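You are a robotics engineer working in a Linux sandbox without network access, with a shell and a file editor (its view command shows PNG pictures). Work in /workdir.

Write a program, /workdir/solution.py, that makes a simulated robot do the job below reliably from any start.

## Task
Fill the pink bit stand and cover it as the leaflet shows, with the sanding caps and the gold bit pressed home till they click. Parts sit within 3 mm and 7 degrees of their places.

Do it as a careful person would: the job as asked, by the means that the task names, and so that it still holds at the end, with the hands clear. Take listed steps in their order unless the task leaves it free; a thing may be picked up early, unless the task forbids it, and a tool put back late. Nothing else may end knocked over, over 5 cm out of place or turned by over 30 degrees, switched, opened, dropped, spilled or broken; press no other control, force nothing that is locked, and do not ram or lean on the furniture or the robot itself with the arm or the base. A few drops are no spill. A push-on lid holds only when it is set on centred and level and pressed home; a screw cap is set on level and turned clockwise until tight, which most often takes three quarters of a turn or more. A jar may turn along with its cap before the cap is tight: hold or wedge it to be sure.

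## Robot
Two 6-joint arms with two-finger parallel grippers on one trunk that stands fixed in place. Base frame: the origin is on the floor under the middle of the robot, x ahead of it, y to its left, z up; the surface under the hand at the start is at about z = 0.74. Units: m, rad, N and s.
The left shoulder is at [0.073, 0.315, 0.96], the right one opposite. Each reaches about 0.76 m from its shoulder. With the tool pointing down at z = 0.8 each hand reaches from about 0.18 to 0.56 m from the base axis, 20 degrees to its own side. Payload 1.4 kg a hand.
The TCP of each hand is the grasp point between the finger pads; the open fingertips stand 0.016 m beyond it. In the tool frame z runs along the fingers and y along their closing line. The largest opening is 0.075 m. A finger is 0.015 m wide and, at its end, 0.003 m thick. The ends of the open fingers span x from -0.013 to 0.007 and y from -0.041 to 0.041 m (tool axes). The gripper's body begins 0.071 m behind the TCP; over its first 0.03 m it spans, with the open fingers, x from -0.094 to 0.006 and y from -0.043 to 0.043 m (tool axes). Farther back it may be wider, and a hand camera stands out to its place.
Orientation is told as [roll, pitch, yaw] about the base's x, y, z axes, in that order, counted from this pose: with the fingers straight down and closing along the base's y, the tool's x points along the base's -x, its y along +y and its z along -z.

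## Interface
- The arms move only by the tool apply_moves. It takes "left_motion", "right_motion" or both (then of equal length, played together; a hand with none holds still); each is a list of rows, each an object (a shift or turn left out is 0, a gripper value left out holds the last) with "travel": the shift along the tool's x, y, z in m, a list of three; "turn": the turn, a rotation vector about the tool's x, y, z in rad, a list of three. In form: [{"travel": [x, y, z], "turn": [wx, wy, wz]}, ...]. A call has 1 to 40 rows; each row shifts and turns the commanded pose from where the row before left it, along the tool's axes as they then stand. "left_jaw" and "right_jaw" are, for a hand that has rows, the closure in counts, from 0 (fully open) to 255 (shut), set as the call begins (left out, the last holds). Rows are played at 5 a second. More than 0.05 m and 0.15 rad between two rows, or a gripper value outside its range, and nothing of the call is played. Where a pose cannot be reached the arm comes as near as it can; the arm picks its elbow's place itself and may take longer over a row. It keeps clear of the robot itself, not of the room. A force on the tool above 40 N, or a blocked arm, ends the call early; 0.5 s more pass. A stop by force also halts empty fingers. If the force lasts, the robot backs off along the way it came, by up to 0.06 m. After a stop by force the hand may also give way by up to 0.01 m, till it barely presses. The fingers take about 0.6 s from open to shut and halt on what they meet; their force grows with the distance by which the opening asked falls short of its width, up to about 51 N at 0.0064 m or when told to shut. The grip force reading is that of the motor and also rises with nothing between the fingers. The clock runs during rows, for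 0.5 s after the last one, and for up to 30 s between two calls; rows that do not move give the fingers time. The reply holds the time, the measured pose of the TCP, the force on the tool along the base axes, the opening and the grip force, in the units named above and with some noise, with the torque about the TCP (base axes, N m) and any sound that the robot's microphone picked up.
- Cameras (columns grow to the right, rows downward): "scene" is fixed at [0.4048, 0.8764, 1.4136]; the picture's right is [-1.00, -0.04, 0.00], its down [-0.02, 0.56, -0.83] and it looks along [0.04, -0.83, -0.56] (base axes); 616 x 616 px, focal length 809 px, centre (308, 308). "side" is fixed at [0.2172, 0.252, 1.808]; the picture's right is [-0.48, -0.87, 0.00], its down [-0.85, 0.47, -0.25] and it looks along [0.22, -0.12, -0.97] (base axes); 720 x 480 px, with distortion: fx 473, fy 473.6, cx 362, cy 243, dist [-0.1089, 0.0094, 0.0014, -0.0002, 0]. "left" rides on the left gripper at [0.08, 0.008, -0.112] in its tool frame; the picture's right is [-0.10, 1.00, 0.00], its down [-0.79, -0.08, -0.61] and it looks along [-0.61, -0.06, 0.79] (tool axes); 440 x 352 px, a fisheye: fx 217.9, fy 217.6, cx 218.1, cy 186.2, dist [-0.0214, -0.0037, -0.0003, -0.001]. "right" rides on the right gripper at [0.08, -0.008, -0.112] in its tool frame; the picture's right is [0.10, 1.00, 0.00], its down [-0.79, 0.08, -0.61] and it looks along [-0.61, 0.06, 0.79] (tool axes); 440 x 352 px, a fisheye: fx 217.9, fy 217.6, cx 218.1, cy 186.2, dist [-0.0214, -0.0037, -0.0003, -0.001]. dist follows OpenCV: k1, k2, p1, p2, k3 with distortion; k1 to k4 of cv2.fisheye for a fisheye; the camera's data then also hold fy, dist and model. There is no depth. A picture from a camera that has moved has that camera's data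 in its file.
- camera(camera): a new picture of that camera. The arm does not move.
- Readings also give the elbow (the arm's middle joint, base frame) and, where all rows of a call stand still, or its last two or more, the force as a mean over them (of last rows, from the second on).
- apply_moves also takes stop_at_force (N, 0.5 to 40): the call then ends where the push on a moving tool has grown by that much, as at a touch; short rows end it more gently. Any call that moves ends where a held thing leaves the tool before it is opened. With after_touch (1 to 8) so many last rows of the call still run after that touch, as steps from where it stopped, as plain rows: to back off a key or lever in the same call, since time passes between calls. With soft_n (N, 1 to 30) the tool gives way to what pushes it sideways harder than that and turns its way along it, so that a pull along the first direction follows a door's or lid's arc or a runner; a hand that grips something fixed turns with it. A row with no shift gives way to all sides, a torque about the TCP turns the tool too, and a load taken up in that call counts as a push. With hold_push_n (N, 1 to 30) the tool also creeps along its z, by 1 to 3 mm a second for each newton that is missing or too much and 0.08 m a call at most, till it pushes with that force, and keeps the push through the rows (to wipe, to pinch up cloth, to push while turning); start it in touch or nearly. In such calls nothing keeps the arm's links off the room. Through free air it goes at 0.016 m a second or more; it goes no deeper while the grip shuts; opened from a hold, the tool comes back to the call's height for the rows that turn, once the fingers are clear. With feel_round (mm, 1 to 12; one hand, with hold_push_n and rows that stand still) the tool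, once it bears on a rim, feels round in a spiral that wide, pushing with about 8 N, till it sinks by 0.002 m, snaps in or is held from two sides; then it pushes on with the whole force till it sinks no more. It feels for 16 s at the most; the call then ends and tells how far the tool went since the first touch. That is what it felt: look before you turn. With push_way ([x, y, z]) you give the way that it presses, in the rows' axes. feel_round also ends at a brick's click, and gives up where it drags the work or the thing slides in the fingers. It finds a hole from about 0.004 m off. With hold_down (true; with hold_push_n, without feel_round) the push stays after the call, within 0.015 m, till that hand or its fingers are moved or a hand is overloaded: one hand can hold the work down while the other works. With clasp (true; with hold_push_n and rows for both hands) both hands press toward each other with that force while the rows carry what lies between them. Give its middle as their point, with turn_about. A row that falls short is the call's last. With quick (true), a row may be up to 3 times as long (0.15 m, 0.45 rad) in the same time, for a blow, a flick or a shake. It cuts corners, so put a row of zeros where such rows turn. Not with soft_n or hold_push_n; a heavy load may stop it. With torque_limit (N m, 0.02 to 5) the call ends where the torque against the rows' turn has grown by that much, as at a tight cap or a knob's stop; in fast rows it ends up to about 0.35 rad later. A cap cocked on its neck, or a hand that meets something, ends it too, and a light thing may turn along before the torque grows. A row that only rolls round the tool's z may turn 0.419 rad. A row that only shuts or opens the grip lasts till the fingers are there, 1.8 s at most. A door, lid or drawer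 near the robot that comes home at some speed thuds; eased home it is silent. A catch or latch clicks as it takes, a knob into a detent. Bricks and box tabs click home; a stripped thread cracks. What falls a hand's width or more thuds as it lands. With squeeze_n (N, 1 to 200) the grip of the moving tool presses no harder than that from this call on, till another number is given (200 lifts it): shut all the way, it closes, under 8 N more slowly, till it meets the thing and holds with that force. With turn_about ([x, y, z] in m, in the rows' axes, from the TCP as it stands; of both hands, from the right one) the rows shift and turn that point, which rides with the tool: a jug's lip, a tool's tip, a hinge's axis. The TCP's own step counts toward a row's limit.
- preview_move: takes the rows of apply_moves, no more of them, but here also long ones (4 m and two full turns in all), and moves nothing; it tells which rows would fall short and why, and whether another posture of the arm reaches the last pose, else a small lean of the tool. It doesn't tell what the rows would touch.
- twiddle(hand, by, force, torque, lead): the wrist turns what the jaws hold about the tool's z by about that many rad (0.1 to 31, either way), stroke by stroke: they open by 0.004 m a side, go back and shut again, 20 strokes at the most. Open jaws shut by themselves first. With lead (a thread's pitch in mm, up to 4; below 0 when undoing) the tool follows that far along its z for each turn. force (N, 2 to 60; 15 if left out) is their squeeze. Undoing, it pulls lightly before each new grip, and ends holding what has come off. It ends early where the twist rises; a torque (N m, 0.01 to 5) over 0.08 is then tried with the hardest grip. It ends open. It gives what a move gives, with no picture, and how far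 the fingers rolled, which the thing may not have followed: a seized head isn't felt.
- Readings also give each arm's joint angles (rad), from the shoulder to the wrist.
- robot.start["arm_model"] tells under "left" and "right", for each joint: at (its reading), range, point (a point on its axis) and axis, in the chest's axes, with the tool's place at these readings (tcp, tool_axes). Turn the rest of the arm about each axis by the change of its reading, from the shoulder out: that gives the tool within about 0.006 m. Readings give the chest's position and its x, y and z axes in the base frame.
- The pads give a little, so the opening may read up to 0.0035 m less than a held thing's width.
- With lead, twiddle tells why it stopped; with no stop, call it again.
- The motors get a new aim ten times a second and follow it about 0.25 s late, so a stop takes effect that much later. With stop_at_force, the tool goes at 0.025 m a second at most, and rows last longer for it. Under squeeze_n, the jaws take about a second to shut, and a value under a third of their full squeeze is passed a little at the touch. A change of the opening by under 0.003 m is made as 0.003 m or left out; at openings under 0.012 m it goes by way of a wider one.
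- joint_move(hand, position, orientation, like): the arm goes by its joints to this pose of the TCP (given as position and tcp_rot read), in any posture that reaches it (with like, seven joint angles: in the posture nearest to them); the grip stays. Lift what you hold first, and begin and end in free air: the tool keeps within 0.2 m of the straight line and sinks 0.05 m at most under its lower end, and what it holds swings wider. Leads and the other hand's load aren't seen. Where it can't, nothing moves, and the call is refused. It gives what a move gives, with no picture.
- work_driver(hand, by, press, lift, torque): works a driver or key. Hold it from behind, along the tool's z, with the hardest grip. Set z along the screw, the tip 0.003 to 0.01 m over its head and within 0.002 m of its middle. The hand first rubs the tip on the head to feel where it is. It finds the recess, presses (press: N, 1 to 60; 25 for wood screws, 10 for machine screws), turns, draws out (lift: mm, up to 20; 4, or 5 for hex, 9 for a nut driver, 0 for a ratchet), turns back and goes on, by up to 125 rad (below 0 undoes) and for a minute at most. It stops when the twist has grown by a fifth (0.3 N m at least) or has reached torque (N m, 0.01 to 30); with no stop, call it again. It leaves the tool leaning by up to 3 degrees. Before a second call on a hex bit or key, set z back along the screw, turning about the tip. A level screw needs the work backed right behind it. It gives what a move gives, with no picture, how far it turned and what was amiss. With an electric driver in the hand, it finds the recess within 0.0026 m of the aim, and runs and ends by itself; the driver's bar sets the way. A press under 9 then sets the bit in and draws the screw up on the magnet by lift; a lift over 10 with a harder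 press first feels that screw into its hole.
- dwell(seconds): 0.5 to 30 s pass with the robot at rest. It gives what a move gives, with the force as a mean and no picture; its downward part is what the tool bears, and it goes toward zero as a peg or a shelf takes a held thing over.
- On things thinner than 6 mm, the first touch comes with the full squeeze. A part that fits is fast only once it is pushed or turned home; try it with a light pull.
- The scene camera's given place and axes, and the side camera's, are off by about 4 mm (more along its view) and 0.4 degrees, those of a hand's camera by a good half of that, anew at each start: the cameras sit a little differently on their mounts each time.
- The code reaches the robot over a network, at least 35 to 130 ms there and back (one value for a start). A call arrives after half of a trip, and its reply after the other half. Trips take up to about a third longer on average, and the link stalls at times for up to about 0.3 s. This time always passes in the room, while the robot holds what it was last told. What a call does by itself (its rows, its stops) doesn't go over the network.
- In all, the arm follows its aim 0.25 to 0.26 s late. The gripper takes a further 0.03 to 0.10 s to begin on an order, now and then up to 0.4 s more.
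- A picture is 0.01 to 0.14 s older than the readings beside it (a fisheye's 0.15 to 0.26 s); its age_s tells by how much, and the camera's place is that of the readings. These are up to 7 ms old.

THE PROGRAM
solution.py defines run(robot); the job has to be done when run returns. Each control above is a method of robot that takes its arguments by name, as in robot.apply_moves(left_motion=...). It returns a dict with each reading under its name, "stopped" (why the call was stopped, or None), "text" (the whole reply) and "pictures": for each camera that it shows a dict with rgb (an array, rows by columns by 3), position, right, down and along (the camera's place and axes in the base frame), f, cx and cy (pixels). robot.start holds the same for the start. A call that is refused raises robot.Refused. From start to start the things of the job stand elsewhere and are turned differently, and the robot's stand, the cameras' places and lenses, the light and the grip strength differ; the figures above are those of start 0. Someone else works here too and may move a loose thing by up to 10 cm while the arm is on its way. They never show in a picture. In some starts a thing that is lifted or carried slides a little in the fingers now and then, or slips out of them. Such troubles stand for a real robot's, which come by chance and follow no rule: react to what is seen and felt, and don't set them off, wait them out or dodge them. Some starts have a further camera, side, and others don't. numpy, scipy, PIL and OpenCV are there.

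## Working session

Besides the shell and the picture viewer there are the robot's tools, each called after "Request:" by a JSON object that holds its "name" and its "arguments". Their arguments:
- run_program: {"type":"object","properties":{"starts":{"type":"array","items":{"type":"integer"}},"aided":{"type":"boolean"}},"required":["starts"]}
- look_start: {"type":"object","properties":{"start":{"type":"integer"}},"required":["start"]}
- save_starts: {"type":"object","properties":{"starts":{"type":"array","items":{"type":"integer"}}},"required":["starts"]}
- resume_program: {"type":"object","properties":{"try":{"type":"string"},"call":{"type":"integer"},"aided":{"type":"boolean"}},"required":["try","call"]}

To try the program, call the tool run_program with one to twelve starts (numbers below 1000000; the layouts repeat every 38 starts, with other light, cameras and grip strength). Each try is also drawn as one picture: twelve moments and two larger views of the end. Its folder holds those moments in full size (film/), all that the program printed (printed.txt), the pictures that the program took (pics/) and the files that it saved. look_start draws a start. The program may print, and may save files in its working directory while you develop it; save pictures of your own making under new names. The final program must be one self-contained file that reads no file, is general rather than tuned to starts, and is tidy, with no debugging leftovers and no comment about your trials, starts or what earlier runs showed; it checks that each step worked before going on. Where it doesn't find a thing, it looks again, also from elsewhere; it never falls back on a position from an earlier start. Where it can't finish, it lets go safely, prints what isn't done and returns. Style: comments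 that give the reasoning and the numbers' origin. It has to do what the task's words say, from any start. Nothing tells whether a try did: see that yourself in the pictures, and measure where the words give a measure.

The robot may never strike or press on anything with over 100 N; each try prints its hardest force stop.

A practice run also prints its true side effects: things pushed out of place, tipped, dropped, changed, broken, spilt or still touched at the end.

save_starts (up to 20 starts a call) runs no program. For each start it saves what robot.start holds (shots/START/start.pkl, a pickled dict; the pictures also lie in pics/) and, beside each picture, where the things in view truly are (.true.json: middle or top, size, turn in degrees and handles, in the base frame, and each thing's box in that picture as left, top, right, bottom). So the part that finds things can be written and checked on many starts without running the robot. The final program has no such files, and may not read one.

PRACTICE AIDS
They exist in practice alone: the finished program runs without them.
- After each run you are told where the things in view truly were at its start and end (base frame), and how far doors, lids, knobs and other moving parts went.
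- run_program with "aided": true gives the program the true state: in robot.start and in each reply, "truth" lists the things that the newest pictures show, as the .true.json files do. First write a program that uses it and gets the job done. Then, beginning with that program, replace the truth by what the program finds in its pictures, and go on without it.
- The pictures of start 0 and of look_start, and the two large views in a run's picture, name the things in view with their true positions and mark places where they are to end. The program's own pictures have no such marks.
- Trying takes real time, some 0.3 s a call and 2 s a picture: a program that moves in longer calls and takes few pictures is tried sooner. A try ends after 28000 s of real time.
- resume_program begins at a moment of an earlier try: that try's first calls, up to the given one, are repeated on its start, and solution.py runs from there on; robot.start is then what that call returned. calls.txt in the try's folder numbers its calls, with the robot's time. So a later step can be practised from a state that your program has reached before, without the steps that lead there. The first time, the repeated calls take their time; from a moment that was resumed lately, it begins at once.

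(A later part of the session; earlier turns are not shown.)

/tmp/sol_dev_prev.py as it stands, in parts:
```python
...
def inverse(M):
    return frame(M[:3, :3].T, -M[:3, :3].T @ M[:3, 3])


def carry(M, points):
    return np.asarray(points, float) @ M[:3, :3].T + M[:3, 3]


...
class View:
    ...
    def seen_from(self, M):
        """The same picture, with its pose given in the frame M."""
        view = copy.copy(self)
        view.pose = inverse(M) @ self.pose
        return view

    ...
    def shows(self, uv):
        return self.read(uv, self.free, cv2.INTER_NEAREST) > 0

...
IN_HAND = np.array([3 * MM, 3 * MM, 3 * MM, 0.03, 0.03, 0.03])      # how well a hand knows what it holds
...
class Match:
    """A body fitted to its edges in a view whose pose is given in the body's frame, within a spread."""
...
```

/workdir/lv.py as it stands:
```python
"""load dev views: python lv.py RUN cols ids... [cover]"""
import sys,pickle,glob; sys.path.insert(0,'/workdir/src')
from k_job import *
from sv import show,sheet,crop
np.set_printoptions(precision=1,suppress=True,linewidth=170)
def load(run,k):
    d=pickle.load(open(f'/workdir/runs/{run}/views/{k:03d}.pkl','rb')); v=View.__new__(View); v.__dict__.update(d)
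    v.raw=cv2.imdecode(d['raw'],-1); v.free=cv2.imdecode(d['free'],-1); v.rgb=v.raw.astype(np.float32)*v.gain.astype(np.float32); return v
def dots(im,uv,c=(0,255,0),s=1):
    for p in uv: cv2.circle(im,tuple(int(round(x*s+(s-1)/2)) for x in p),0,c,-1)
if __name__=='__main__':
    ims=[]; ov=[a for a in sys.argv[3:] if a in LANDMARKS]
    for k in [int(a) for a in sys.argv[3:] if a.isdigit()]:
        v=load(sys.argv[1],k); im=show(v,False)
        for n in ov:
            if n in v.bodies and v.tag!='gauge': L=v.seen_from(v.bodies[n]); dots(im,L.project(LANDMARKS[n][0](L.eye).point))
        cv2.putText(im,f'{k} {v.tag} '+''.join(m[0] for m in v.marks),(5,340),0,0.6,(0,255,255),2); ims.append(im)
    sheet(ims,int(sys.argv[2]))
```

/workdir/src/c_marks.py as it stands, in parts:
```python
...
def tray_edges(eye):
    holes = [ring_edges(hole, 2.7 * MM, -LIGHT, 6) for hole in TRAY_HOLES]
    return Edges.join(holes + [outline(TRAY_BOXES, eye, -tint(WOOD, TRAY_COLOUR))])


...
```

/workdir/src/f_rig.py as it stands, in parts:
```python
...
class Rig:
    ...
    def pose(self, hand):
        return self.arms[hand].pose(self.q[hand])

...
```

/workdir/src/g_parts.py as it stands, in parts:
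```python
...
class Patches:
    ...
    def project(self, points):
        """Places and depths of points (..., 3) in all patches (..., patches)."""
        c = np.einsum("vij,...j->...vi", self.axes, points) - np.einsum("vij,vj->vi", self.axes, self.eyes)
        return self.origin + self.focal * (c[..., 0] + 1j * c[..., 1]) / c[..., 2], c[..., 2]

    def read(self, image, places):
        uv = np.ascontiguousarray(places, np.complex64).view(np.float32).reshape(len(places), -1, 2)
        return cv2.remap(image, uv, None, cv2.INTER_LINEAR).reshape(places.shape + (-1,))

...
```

```bash
cd /workdir; awk '/===== gold 1/{p=1} /===== gold 5/{exit} p' runs/046_start24/log.txt | grep -v "^options" | cut -c1-150 | awk '/\[v/{printf "%s:%s%s ", $1,$3,($4=="call"?"":"-"$4); next} {print}' | head -70
```

```text
===== gold 1 t 1877.9
[v249:l-t [v250:l-t [v251:l-ts   fit gold m0.71 [475, 241, 778] [0.0, 0.0, 1.0] 
take gold left risk 0.02 slant 35 w 6.6 open 23 z [0.47, 0.33, -0.82] foot [19.3  0.  35.3] h [28.5]
[v252:l-t recheck 0.58 1.0 [-0. -0.  0.] ['tray']
miss [ 0.2 -1.   0.1] push 2.1
[v253:l   shut 6 5.9 6.7 [1.2, -0.2, 1.1] t 1913.2
  shut 200 5.9 6.3 [0.7, -0.3, 0.4] t 1914.8
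width 5.9 planned 6.6
[v254:r   gauge gold 0.89 foot shift [ 0.4 -0.   0.8] swing 1
[v255:r [v256:r-c [v257:r collet 3 0.2 [ 2.8  0.6 -0.2]
goal risk 0.0 slant 36
[v258:l-cs collet 1 0.37 [0.4 0.2 0.1]
[v259:l-cs collet 1 0.27 [ 0.3 -0.2  0.1]
poke [0.2 0.1] [0.  0.4] [ 3.2 -0.2] depth 7.7 lag 3.3 push 1.7 
  press [ 1.1 -0.3 -1.3] 3.8 0
  press [ 2.4 -1.1 -1.8] 5.6 0
  press [ 3.  -1.5 -2.8] 5.7 0
  press [ 3.2 -1.8 -3.3] 5.9 0
  press [ 1.9 -1.  -3.5] 5.4 0
  press [ 1.2 -0.5 -4.6] 5.8 0
  press [ 0.8 -0.4 -6.1] 6.2 0
  press [ 1.3 -0.1 -7.2] 5.3 0
  press [ 1.9 -0.8 -7.6] 8.0 0
  press [ 2.4 -1.  -8.3] 7.8 0
  press [  0.4  -0.5 -11.1] 6.8 0
  press [  0.6  -0.1 -12.1] 7.6 0
  press [ -0.7   0.8 -15.2] 7.4 0
  press [ -0.6   0.3 -18. ] 7.8 0
again
[v260:r   gauge gold 0.32 foot shift [-0.1  0.  -0.1] swing 1
[v261:r   gauge gold 0.33 foot shift [-0.1  0.  -0.1] swing 1
[v262:r   gauge gold 0.4 foot shift [-3.5  0.  -4.2] swing 0
!!!!! SETBACK how the gold is held is not to be seen
lay gold left risk 0.13 slant 36 w 6.9 open 13 z [0.25, -0.43, -0.87] foot [19.7 -0.  36.2] h [6.7]
[v263:l-t   shut 6 0.1 10.5 [0.0, 1.5, -1.7] t 2022.9
  shut 200 0.1 10.7 [0.7, 0.8, -1.9] t 2024.5
===== gold 2 t 2024.5
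[v264:l [v265:l-t [v266:l-t   fit gold m0.80 [305, 461, 743] [-0.49, 0.87, 0.0] 
take gold left risk 0.11 slant 53 w 6.6 open 27 z [0.29, -0.52, -0.8] foot [22.4  0.  31. ] h [0.2]
[v267:l-t recheck 0.65 1.0 [-0.4 -0.   0. ] ['tray']
miss [-0.6  1.1 -0.8] push 3.5
[v268:l   shut 6 6.1 7.8 [-1.2, -0.8, 1.9] t 2056.2
  shut 200 5.3 49.5 [-1.1, -1.4, 2.1] t 2057.8
width 5.3 planned 6.6
[v269:r   gauge gold 0.84 foot shift [-2.   0.   2.8] swing -1
[v270:r-c [v271:r [v272:r collet 3 0.19 [ 3.   4.4 -1. ]
goal risk 0.0 slant 53
[v273:l collet 1 0.25 [1.7 2.1 0.4]
[v274:l-c collet 1 0.26 [-0.1 -3.5  0.9]
poke [1.1 0. ] [0.9 0.4] [ 5.5 -0.2] depth -0.1 lag 5.8 push 2.5 
[v275:l-c collet 1 0.31 [-1.1 -1.6 -0.3]
poke [ 1.6 -0.2] [ 1.9 -0. ] [ 6.2 -1. ] depth -0.2 lag 5.9 push 3.8 
[v276:l-c collet 1 0.33 [ 0.2 -0.1  0.1]
poke [ 0.6 -0.5] [1.4 0.1] [5.4 0.5] depth 0.4 lag 5.3 push 3.7 
[v277:l-c collet 1 0.28 [0. 0. 0.]
poke [ 0.1 -0.2] [ 0.4 -0.2] [ 3.7 -0.4] depth 0.0 lag 5.6 push 3.3 
[v278:l-c collet 1 0.25 [ 0.1  0.4 -0. ]
poke [ 1.1 -1. ] [ 0.9 -0.8] [ 1.8 -1.1] depth 9.6 lag 1.4 push 0.9 
  press [ 0.4  0.2 -2.8] 1.7 0
  press [ 0.3 -0.1 -3.9] 1.7 0
  press [ 1.2  0.7 -5.6] 0.6 0
  press [ 1.4 -0.8 -6.8] 1.5 0
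  press [ 1.1 -1.2 -7.9] 0.8 0
  press [ 1.6 -0.4 -8.6] 1.6 0
  press [ 1.3 -1.  -9.5] 1.6 0
  press [  1.5  -0.7 -10.2] 1.4 0
  press [  1.2  -0.9 -10.8] 0.7 0
  press [  1.3  -0.8 -11.6] 2.0 0
  press [  1.4  -0.2 -11.8] 2.6 0
  press [  1.1  -1.  -11.9] 3.9 0
```

```bash
cd /workdir; cat runs/046_*/log.txt | awk '/  shut 6/{w=$3; f=$4} /  shut (200|25) /{k=$2" w"(w<0.4?"0":w<1.1?"0.x":w<3?"shank":w<6.4?"<6.4":w<8?"<8":w<11?"<11":">11"); n[k]++; g=int($4/10); h[k,g]++; m[k]=m[k]+f} END{for(k in n){printf "%s n=%d first %.0f :",k,n[k],m[k]/n[k]; for(g=0;g<8;g++)printf " %d",h[k,g]; print ""}}' | sort; cat runs/046_*/log.txt | grep -A1 "shut 6" | grep -v "^--" | paste - - | awk '$3>3 && $3<8 {print $3,$4,"->",$11,$12}' | tr '\n' '|'; OMP_NUM_THREADS=1 python lv.py 046_start29 3 251 252 253 260 261 262 265 266 267
```

```text
200 w0 n=97 first 24 : 30 14 4 19 30 0 0 0
200 w0.x n=19 first 3 : 18 0 0 0 1 0 0 0
200 w<11 n=35 first 18 : 0 0 2 0 13 20 0 0
200 w<6.4 n=28 first 9 : 3 1 0 0 1 23 0 0
200 w<8 n=9 first 22 : 0 0 2 2 1 4 0 0
200 w>11 n=137 first 8 : 0 0 0 0 33 104 0 0
200 wshank n=23 first 13 : 6 3 3 2 2 7 0 0
25 w0 n=1 first 7 : 1 0 0 0 0 0 0 0
25 w<11 n=21 first 16 : 0 0 13 8 0 0 0 0
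25 w>11 n=33 first 7 : 0 1 32 0 0 0 0 0
6.5 31.5 -> 200 6.5|6.1 9.4 -> 200 5.3|5.9 6.7 -> 200 5.9|6.1 7.8 -> 200 5.3|6.5 34.7 -> 200 6.5|6.5 45.1 -> 200 6.5|5.8 9.1 -> 200 5.1|6.7 6.5 -> 200 6.5|5.8 7.2 -> 200 5.0|6.1 7.5 -> 200 6.1|6.1 9.9 -> 200 5.2|6.1 9.6 -> 200 5.2|6.1 9.2 -> 200 5.5|6.1 8.3 -> 200 5.2|5.5 9.7 -> 200 4.9|5.8 9.1 -> 200 5.2|5.8 10.2 -> 200 4.9|6.1 9.5 -> 200 5.2|7.0 3.8 -> 200 6.5|5.9 8.6 -> 200 5.2|5.9 8.5 -> 200 5.0|6.7 6.8 -> 200 6.5|5.7 6.4 -> 200 5.0|6.4 30.3 -> 200 6.4|5.9 8.9 -> 200 5.2|5.9 8.2 -> 200 5.2|6.0 9.4 -> 200 5.3|6.0 8.1 -> 200 5.3|6.0 8.9 -> 200 5.3|6.0 8.6 -> 200 5.3|6.0 6.4 -> 200 6.0|6.0 8.5 -> 200 5.3|6.0 10.0 -> 200 6.0|6.7 6.5 -> 200 6.7|5.9 7.8 -> 200 5.2|6.4 29.7 -> 200 6.4|5.8 8.6 -> 200 5.1|
```

View /workdir/view/a.png

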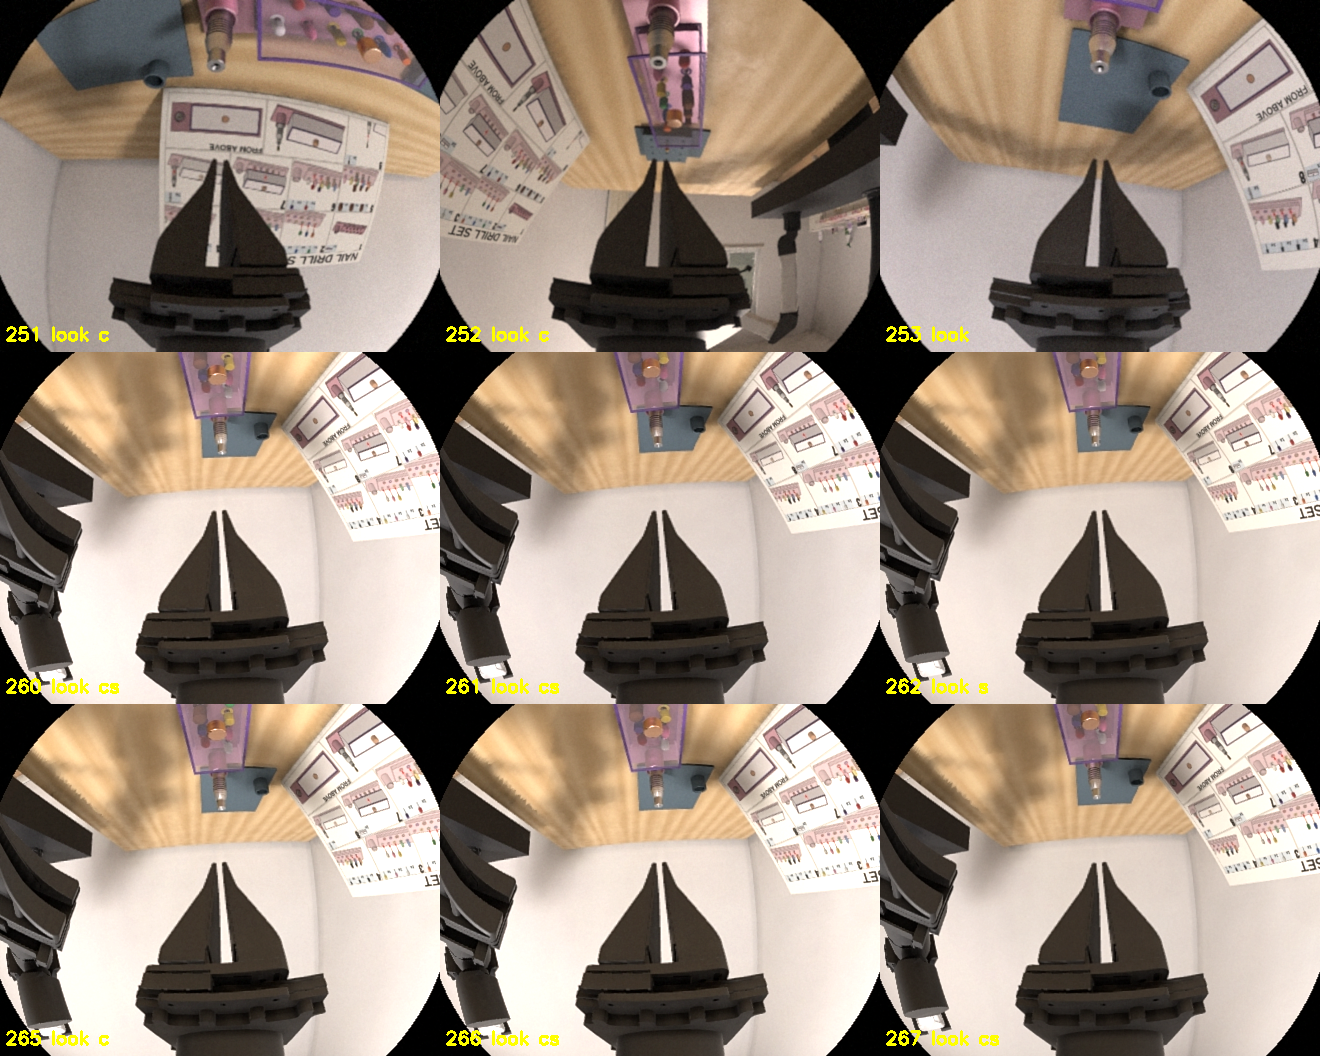

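```bash
cd /workdir; cat > t_sight2.py <<'E'
import builtins,time
class D:
    def __getattr__(s,n): return lambda *a,**k: None
builtins.DEV=D()
from lv import *
out=[]
for run in sorted(glob.glob('runs/046_*')):
    run=run[5:]; L=open(f'runs/{run}/log.txt').read().splitlines(); name=None
    for i,l in enumerate(L):
        if l.startswith('take'): name=l[5:].split(' left')[0].split(' right')[0]; sl=l.split('slant')[1].split()[0]
        if l.startswith('  [v') and ' down ' in l:
            k=int(l.split()[0][2:]); r=[]
            for kk in (k,k-1):
                v=load(run,kk); c,a=v.parts[name]
                if c is None or a[2]<0.8 or 'cap' in name or name=='handpiece': break
                local=v.seen_from(v.bodies['tray']); e=tray_edges(local.eye)
                if local.shows(local.project(e.point)).sum()<25: r.append((0,0)); continue
                m=Match(local,e,np.diag(IN_HAND**2)); M=v.pose@m.seen
                r.append((round(m.share,2),round((carry(M@inverse(v.bodies['tray']),c)-c)[2]*1000,1)))
            if r: out.append((r[0][0],run[4:],k,name,sl,r))
out.sort(); print(len(out)); 
for o in out[:14]: print(o[1:])
print(np.percentile([o[5][1][0] for o in out],[0,5,10,50]).tolist(), np.percentile([abs(o[5][1][1]-o[5][0][1]) for o in out],[50,90,100]).tolist())
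E
OMP_NUM_THREADS=1 python t_sight2.py | sed 's/np.float64//g'; OMP_NUM_THREADS=1 python lv.py 046_start25 3 101 102 103 104 106 107 tray
```

```text
71
('start30', 79, 'white', '30', [((0.33), (0.6)), ((0.44), (-0.5))])
('start25', 31, 'green', '35', [((0.35), (-0.7)), ((0.54), (-1.3))])
('start31', 52, 'white', '30', [((0.36), (0.9)), ((0.56), (1.1))])
('start26', 21, 'blue', '35', [((0.4), (2.1)), ((0.58), (1.1))])
('start26', 112, 'large mandrel', '-20', [((0.41), (-0.7)), ((0.64), (-0.9))])
('start32', 67, 'white', '30', [((0.42), (0.3)), ((0.44), (0.1))])
('start31', 21, 'blue', '40', [((0.44), (-0.3)), ((0.49), (0.3))])
('start26', 231, 'purple', '25', [((0.46), (0.3)), ((0.77), (-0.2))])
('start31', 31, 'green', '30', [((0.47), (-1.4)), ((0.57), (0.1))])
('start32', 104, 'large mandrel', '35', [((0.47), (0.9)), ((0.62), (0.0))])
('start27', 21, 'orange', '35', [((0.48), (0.4)), ((0.67), (0.1))])
('start34', 21, 'blue', '35', [((0.49), (2.8)), ((0.61), (0.6))])
('start25', 21, 'orange', '26', [((0.5), (0.7)), ((0.57), (0.6))])
('start26', 101, 'small mandrel', '30', [((0.51), (0.0)), ((0.55), (0.3))])
[0.44, 0.5, 0.56, 0.7] [0.5, 1.1, 2.1999999999999997]
```

View /workdir/view/a.png

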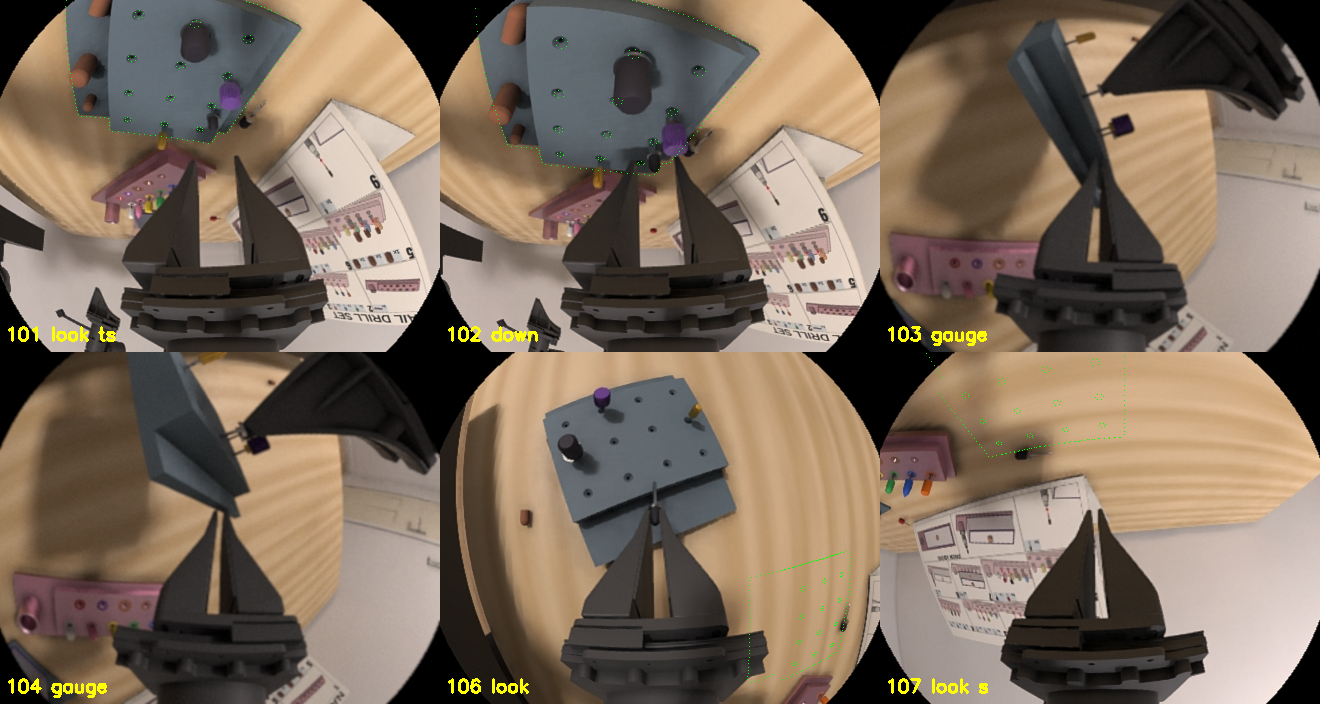

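```bash
cd /workdir; wc -l src/*.py; cat src/f_rig.py
```

```text
   260 src/a_base.py
   166 src/b_arm.py
   314 src/c_marks.py
   185 src/d_track.py
   100 src/e_room.py
   248 src/f_rig.py
   340 src/g_parts.py
   245 src/h_plan.py
   135 src/i_gauge.py
   328 src/j_scene.py
   616 src/k_job.py
  2937 total
from e_room import *


# ---------------------------------------------------------------- moving and looking

class Setback(Exception):
    """A step did not work; the job takes stock and tries again."""


def attempt(action, *args):
    """Do something; returns whether it worked."""
    try:
        action(*args)
        return True
    except Setback as setback:
        print("Setback:", setback)
        DEV.log("!!!!! SETBACK", setback)  #DEV
        return False


def persist(action, *args):
    return any(attempt(action, *args) for _ in range(3))


NO_LOAD = np.zeros((0, 4))
# Out at the side, where a hand is in nobody's way.
PARKED = {hand: placed(tool_axes(side * 10 * DEG, 20 * DEG), np.array([0.27, side * 0.45, 0.96]))
          for hand, side in (("left", 1), ("right", -1))}
SAG = 0.035                        # in free air a hand is never this far from its command
FIRM, GENTLE = 200, 25             # squeezes in N: no limit, and what a thin cap bears
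TRAVEL_ROOM = 0.02                 # the tool cuts corners by about this much at full speed


def hand_clouds(pose, opening):
    """A hand as convex pieces: each finger in two (its flare is hollow), then the boxes."""
    points = hand_points(opening)
    fingers, boxes = points[:-27 * len(HAND_BOXES)], points[-27 * len(HAND_BOXES):]
    pieces = [fingers[(side * fingers[:, 1] > 0) & part]
              for side in (-1, 1) for part in (fingers[:, 2] > -0.034, fingers[:, 2] < -0.03)]
    return [carry(pose, p) for p in pieces + np.split(boxes, len(HAND_BOXES))]


def ball_cloud(balls):
    corners = unit(np.array(np.meshgrid(*[(-1, 0, 1)] * 3)).reshape(3, -1).T)
    return (balls[:, None, :3] + balls[:, None, 3:] * corners).reshape(-1, 3)


class Rig:
    """Both arms. Poses are true ones, in the world's frame; only the rows go by the motors' readings."""

    def __init__(self, robot):
        self.robot, self.reply = robot, robot.start
        self.tracker = Tracker()
        self.arms = self.tracker.arms
        self.aim = {hand: reading_pose(self.reply, hand) for hand in HANDS}     # what is commanded
        self.q = {hand: self.arms[hand].read_angles(self.aim[hand]) for hand in HANDS}
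        self.gain = {hand: np.ones(3) for hand in HANDS}
        self.squeeze = dict.fromkeys(HANDS, FIRM)
        self.clicks = 0                    # how many have been heard
        for hand in HANDS:
            self.arms[hand].mount = inverse(self.aim[hand]) @ View(hand, robot.start["pictures"][hand]).told
        self.tracker.apply(0)

    def pose(self, hand):
        return self.arms[hand].pose(self.q[hand])

    def opening(self, hand):
        return max(round(self.reply[hand + "_opening"], 4), 1e-4)

    def play(self, hand, postures, hold=1, jaw=None, **options):
        """Command the postures, one to a row, and stay at the last one for some more rows."""
        arm = self.arms[hand]
        poses = [arm.read_pose(limited(q, arm.read_angles(self.aim[hand]))) for q in postures]
        poses += (poses or [self.aim[hand]])[-1:] * hold
        if jaw is not None:
            options[hand + "_jaw"] = int(round(255 * (1 - min(jaw / WIDE_OPEN, 1))))
        for first in range(0, len(poses), 40):
            chain = [self.aim[hand]] + poses[first:first + 40]
            steps = [twist(inverse(a) @ b) for a, b in zip(chain, chain[1:])]
            rows = [{"travel": s[:3].tolist(), "turn": s[3:].tolist()} for s in steps]
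            try:
                self.reply = self.robot.apply_moves(**{hand + "_motion": rows}, **options)
            except self.robot.Refused as refusal:
                raise Setback(f"a move was refused: {refusal}")
            self.aim[hand] = chain[-1]
            self.clicks += sum(line.startswith("heard") and ("snap" in line or "click" in line)
                               for line in self.reply["text"].splitlines())
            for h in HANDS:
                q = self.arms[h].read_angles(reading_pose(self.reply, h))
                self.tracker.joints_turned(h, q - self.q[h])
                self.q[h] = q
            trouble = self.reply["stopped"] or ("out of reach" in self.reply["text"] and "out of reach")
            if trouble:                      # the robot then goes on from where it is; a stop holds both arms
                for h in HANDS if self.reply["stopped"] else [hand]:
                    self.aim[h] = reading_pose(self.reply, h)
                if len(postures) or self.reply["stopped"]:
                    raise Setback(f"the {hand} arm stopped: {trouble}")

    def push(self, hand):
        """The upward force on the tool; the joints' friction is in it."""
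        return self.reply[hand + "_contact_force"][2]

    def jaws(self, hand, opening, **options):
        self.play(hand, [], hold=3, jaw=opening, **options)

    def grasp(self, hand, force):
        """Shut the jaws and return how wide they stay. They first close slowly, which gives the soft arm
        time to centre itself on the thing; even so the jolt of their touch may stop the call."""
        for squeeze, rows in ((6, 9), (force, 5)):
            persist(lambda: self.play(hand, [], hold=rows, jaw=0, squeeze_n=squeeze))
            DEV.log("  shut", squeeze, self.opening(hand) / MM, self.reply[hand + "_grip_force"], self.reply[hand + "_contact_force"], "t", self.reply["time_s"])  #DEV
        self.squeeze[hand] = force
        return self.opening(hand)

    def empty(self, hand):
        """Shut jaws read 0.1 mm at their full squeeze and up to 1.1 mm at a light one; on a shank 1 mm."""
        return self.opening(hand) < (0.5 * MM if self.squeeze[hand] == FIRM else 2 * MM)

    def follow(self, hand, path, pace=0.04, **options):
        """Play a finely drawn path, slowly at both ends. What the command is ahead of the arm (its
        sag and friction) is kept, so that the tool does not jump at the start."""
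        arm = self.arms[hand]
        path = path + arm.read_angles(self.aim[hand]) - self.q[hand]
        poses = arm.read_pose(path)
        # A row may hold 0.05 m and 0.15 rad, so a radian counts as a third of a metre.
        way = np.cumsum([0] + [max(d, a / 3) for d, a in map(gap, poses, poses[1:])])
        marks = [0]
        while marks[-1] < way[-1] or len(marks) < 2:
            marks.append(marks[-1] + min(pace, 0.01 + 0.8 * marks[-1], 0.005 + 0.6 * (way[-1] - marks[-1])))
        self.play(hand, np.stack([np.interp(marks[1:], way, joint) for joint in path.T], 1), **options)

    def straight(self, hand, start, goal):
        """Postures along the straight line between two poses."""
        d, a = gap(start, goal)
        steps = np.linspace(0, 1, int(max(d / 0.01, a / 0.05)) + 2)
        return self.arms[hand].angles(np.array([blend(start, goal, t) for t in steps]))

    def move(self, hand, step, pace=0.02, **options):
        """Shift the tool in a straight line. It keeps the orientation that the soft wrist gives it."""
        path = self.straight(hand, self.pose(hand), shifted(self.pose(hand), step))
        if leeway(path).min() < min(leeway(path[0]), 0.02) - 0.02:
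            raise Setback("a straight move is out of reach")
        self.follow(hand, path, pace, **options)

    def bring(self, hand, origin, goal, pace=0.02):
        """Take a point of the tool straight to a place."""
        self.move(hand, goal - carry(self.pose(hand), origin), pace)

    def rise(self, hand, height):
        """Go straight up, as far as the arm can."""
        path = self.straight(hand, self.pose(hand), shifted(self.pose(hand), UP * height))
        free = leeway(path) > min(leeway(path[0]), 0.04) - 0.02
        self.follow(hand, path[:np.cumprod(free).sum()], 0.02)

    def settle(self, hand, origin, goal, within=0.7 * MM, tries=4):
        """Correct until a point of the tool is at the goal; returns what is still missing. Friction
        leaves some 0.6 mm at random after each move, so a full correction would only chase that."""
        for left in range(tries, -1, -1):
            miss = goal - carry(self.pose(hand), origin)
            if norm(miss) < within or not left:
                return miss
            step = 0.8 * miss * min(1, 0.012 / norm(miss))
            self.play(hand, [self.arms[hand].read_angles(shifted(self.aim[hand], step))], hold=0)

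    def align(self, hand, goal, origin):
        """Go to a pose nearby, correcting the tool's turn as well as the place of a point of it."""
        for _ in range(4):
            self.follow(hand, self.straight(hand, self.pose(hand), goal), 0.015, hold=0)
            if gap(self.pose(hand), goal)[1] < 0.25 * DEG:
                break
        self.settle(hand, origin, carry(goal, origin), 0.5 * MM)

    def room_for(self, hand, postures, room, opening, load=NO_LOAD):
        """Least distance of the hand and its load (balls in the tool's frame) from anything."""
        poses = self.arms[hand].pose(postures)
        other = arm_balls(self.arms[OTHER[hand]], self.q[OTHER[hand]])
        least = [room.clearance(poses, opening), height_of_hand(poses, opening),
                 ball_gap(arm_balls(self.arms[hand], postures), other)]
        if len(load):
            centres = carry_all(poses, load[:, :3])
            least.append((np.minimum(room.distance(centres), centres[..., 2] - TABLE) - load[:, 3]).min(1))
        return np.min(least, 0)

    def travel(self, hand, goal, room, load=NO_LOAD, jaw=None):
        """Go to a pose by the joints: directly if that is clear, else over the top or by the side."""
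        arm, ends = self.arms[hand], (self.pose(hand), goal)
        opening = round(max(self.opening(hand), jaw or 0), 3)
        DEV.aim(self, hand)  #DEV
        if gap(self.aim[hand], arm.read_pose(self.q[hand]))[0] > SAG:         # the record of the command is amiss
            self.aim[hand] = arm.read_pose(self.q[hand])
        routes = []
        for via in ([], [arm.angles(PARKED[hand])]):
            for lift in (0, 0.03, 0.06, 0.1, 0.15):
                lines = (self.straight(hand, M, shifted(M, UP * np.clip(0.98 - M[2, 3], 0, lift))) for M in ends)
                # Where the wrist can bend no further the tool swings out, and still gains height.
                up, down = (limited(line, line[0]) for line in lines)
                corners = [up[-1], *via, down[-1]]
                legs = [np.linspace(a, b, int(np.abs(b - a).max() / 0.04) + 2) for a, b in zip(corners, corners[1:])]
                path = np.concatenate([up, *legs, down[::-1]])
                clear = self.room_for(hand, path, room, opening, load)
                way = np.r_[0, np.cumsum(norm(np.diff(arm.pose(path)[:, :3, 3], axis=0)))]
                wanted = np.minimum(np.minimum(clear[0] + way / 4, clear[-1] + (way[-1] - way) / 4), TRAVEL_ROOM)
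                wanted[:len(up) - 1], wanted[len(path) - len(down) + 1:] = wanted[0], wanted[-1]
                routes.append(((clear - wanted).min() - 0.02 * len(via), path))
                if (clear - wanted).min() > -2 * MM:
                    return self.follow(hand, path, jaw=jaw, hold=2)
        short, path = max(routes, key=lambda route: route[0])
        if short < -0.8 * TRAVEL_ROOM:
            raise Setback("no clear way for the " + hand + " hand")
        self.follow(hand, path, pace=0.02, jaw=jaw, hold=2)

    def viewpoints(self, hand, target, room, distances):
        """Clear poses from which a hand's camera sees a point above its fingers: (poses, sight lines)."""
        arm = self.arms[hand]
        azimuth, tilt, distance = (a.ravel() for a in np.meshgrid(
            bearing(hand, target) + np.arange(-120, 121, 15) * DEG, np.arange(-35, 61, 12) * DEG, distances))
        # The nearer the point, the higher in the picture it has to be for the fingers to pass over it.
        rise = np.interp(distance, (0.13, 0.2), (36 * DEG, 22 * DEG))
        sight = np.stack([0 * rise, -np.sin(rise), np.cos(rise)], 1) * distance[:, None] @ arm.true_mount[:3, :3].T
        turns = tool_axes(azimuth, tilt)
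        sight = np.einsum("nij,nj->ni", turns[:, :3, :3], sight)
        poses = placed(turns, target - sight, arm.true_mount[:3, 3])
        q = arm.angles(poses)
        # With the elbow nearly straight, the joints' friction reads as a force that can stop a move.
        good = (leeway(q) > 0.12) & (q[:, 2] > LOW_LIMIT[2] + 0.33) & (poses[:, 0, 3] > 0.2)
        good[good] = self.room_for(hand, q[good], room, round(self.opening(hand), 3)) > 0.022
        return poses[good], sight[good]

    def picture(self, hand):
        """A picture of a hand's camera, less its own fingers."""
        view = View(hand, self.robot.camera(camera=hand)["pictures"][hand])
        if self.opening(hand) > WIDE_OPEN - MM:
            self.tracker.see_fingers(view, hand, self.q[hand])
        view.pose = self.tracker.camera(hand, self.q[hand])
        view = view.without(hand_clouds(self.pose(hand), self.opening(hand))[:6], 1)
        self.gain[hand] = view.balance(self.gain[hand])
        return view

    def look(self, hand, marks, covers=()):
        """Take a picture and learn from the landmarks in it. covers are clouds of things that hide them."""
        view, other = self.picture(hand), OTHER[hand]
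        links = arm_balls(self.arms[other], self.q[other])[:6]
        view = view.without(hand_clouds(self.pose(other), self.opening(other)) + [ball_cloud(links)], 4)
        bare = view.without(covers, 2)
        marks = sorted(marks, key=lambda name: -self.tracker.prominence(bare, name))
        view.marks = [name for name in marks if self.tracker.follow(bare, hand, self.q[hand], name)]
        view.pose = self.tracker.camera(hand, self.q[hand])
        return view
```

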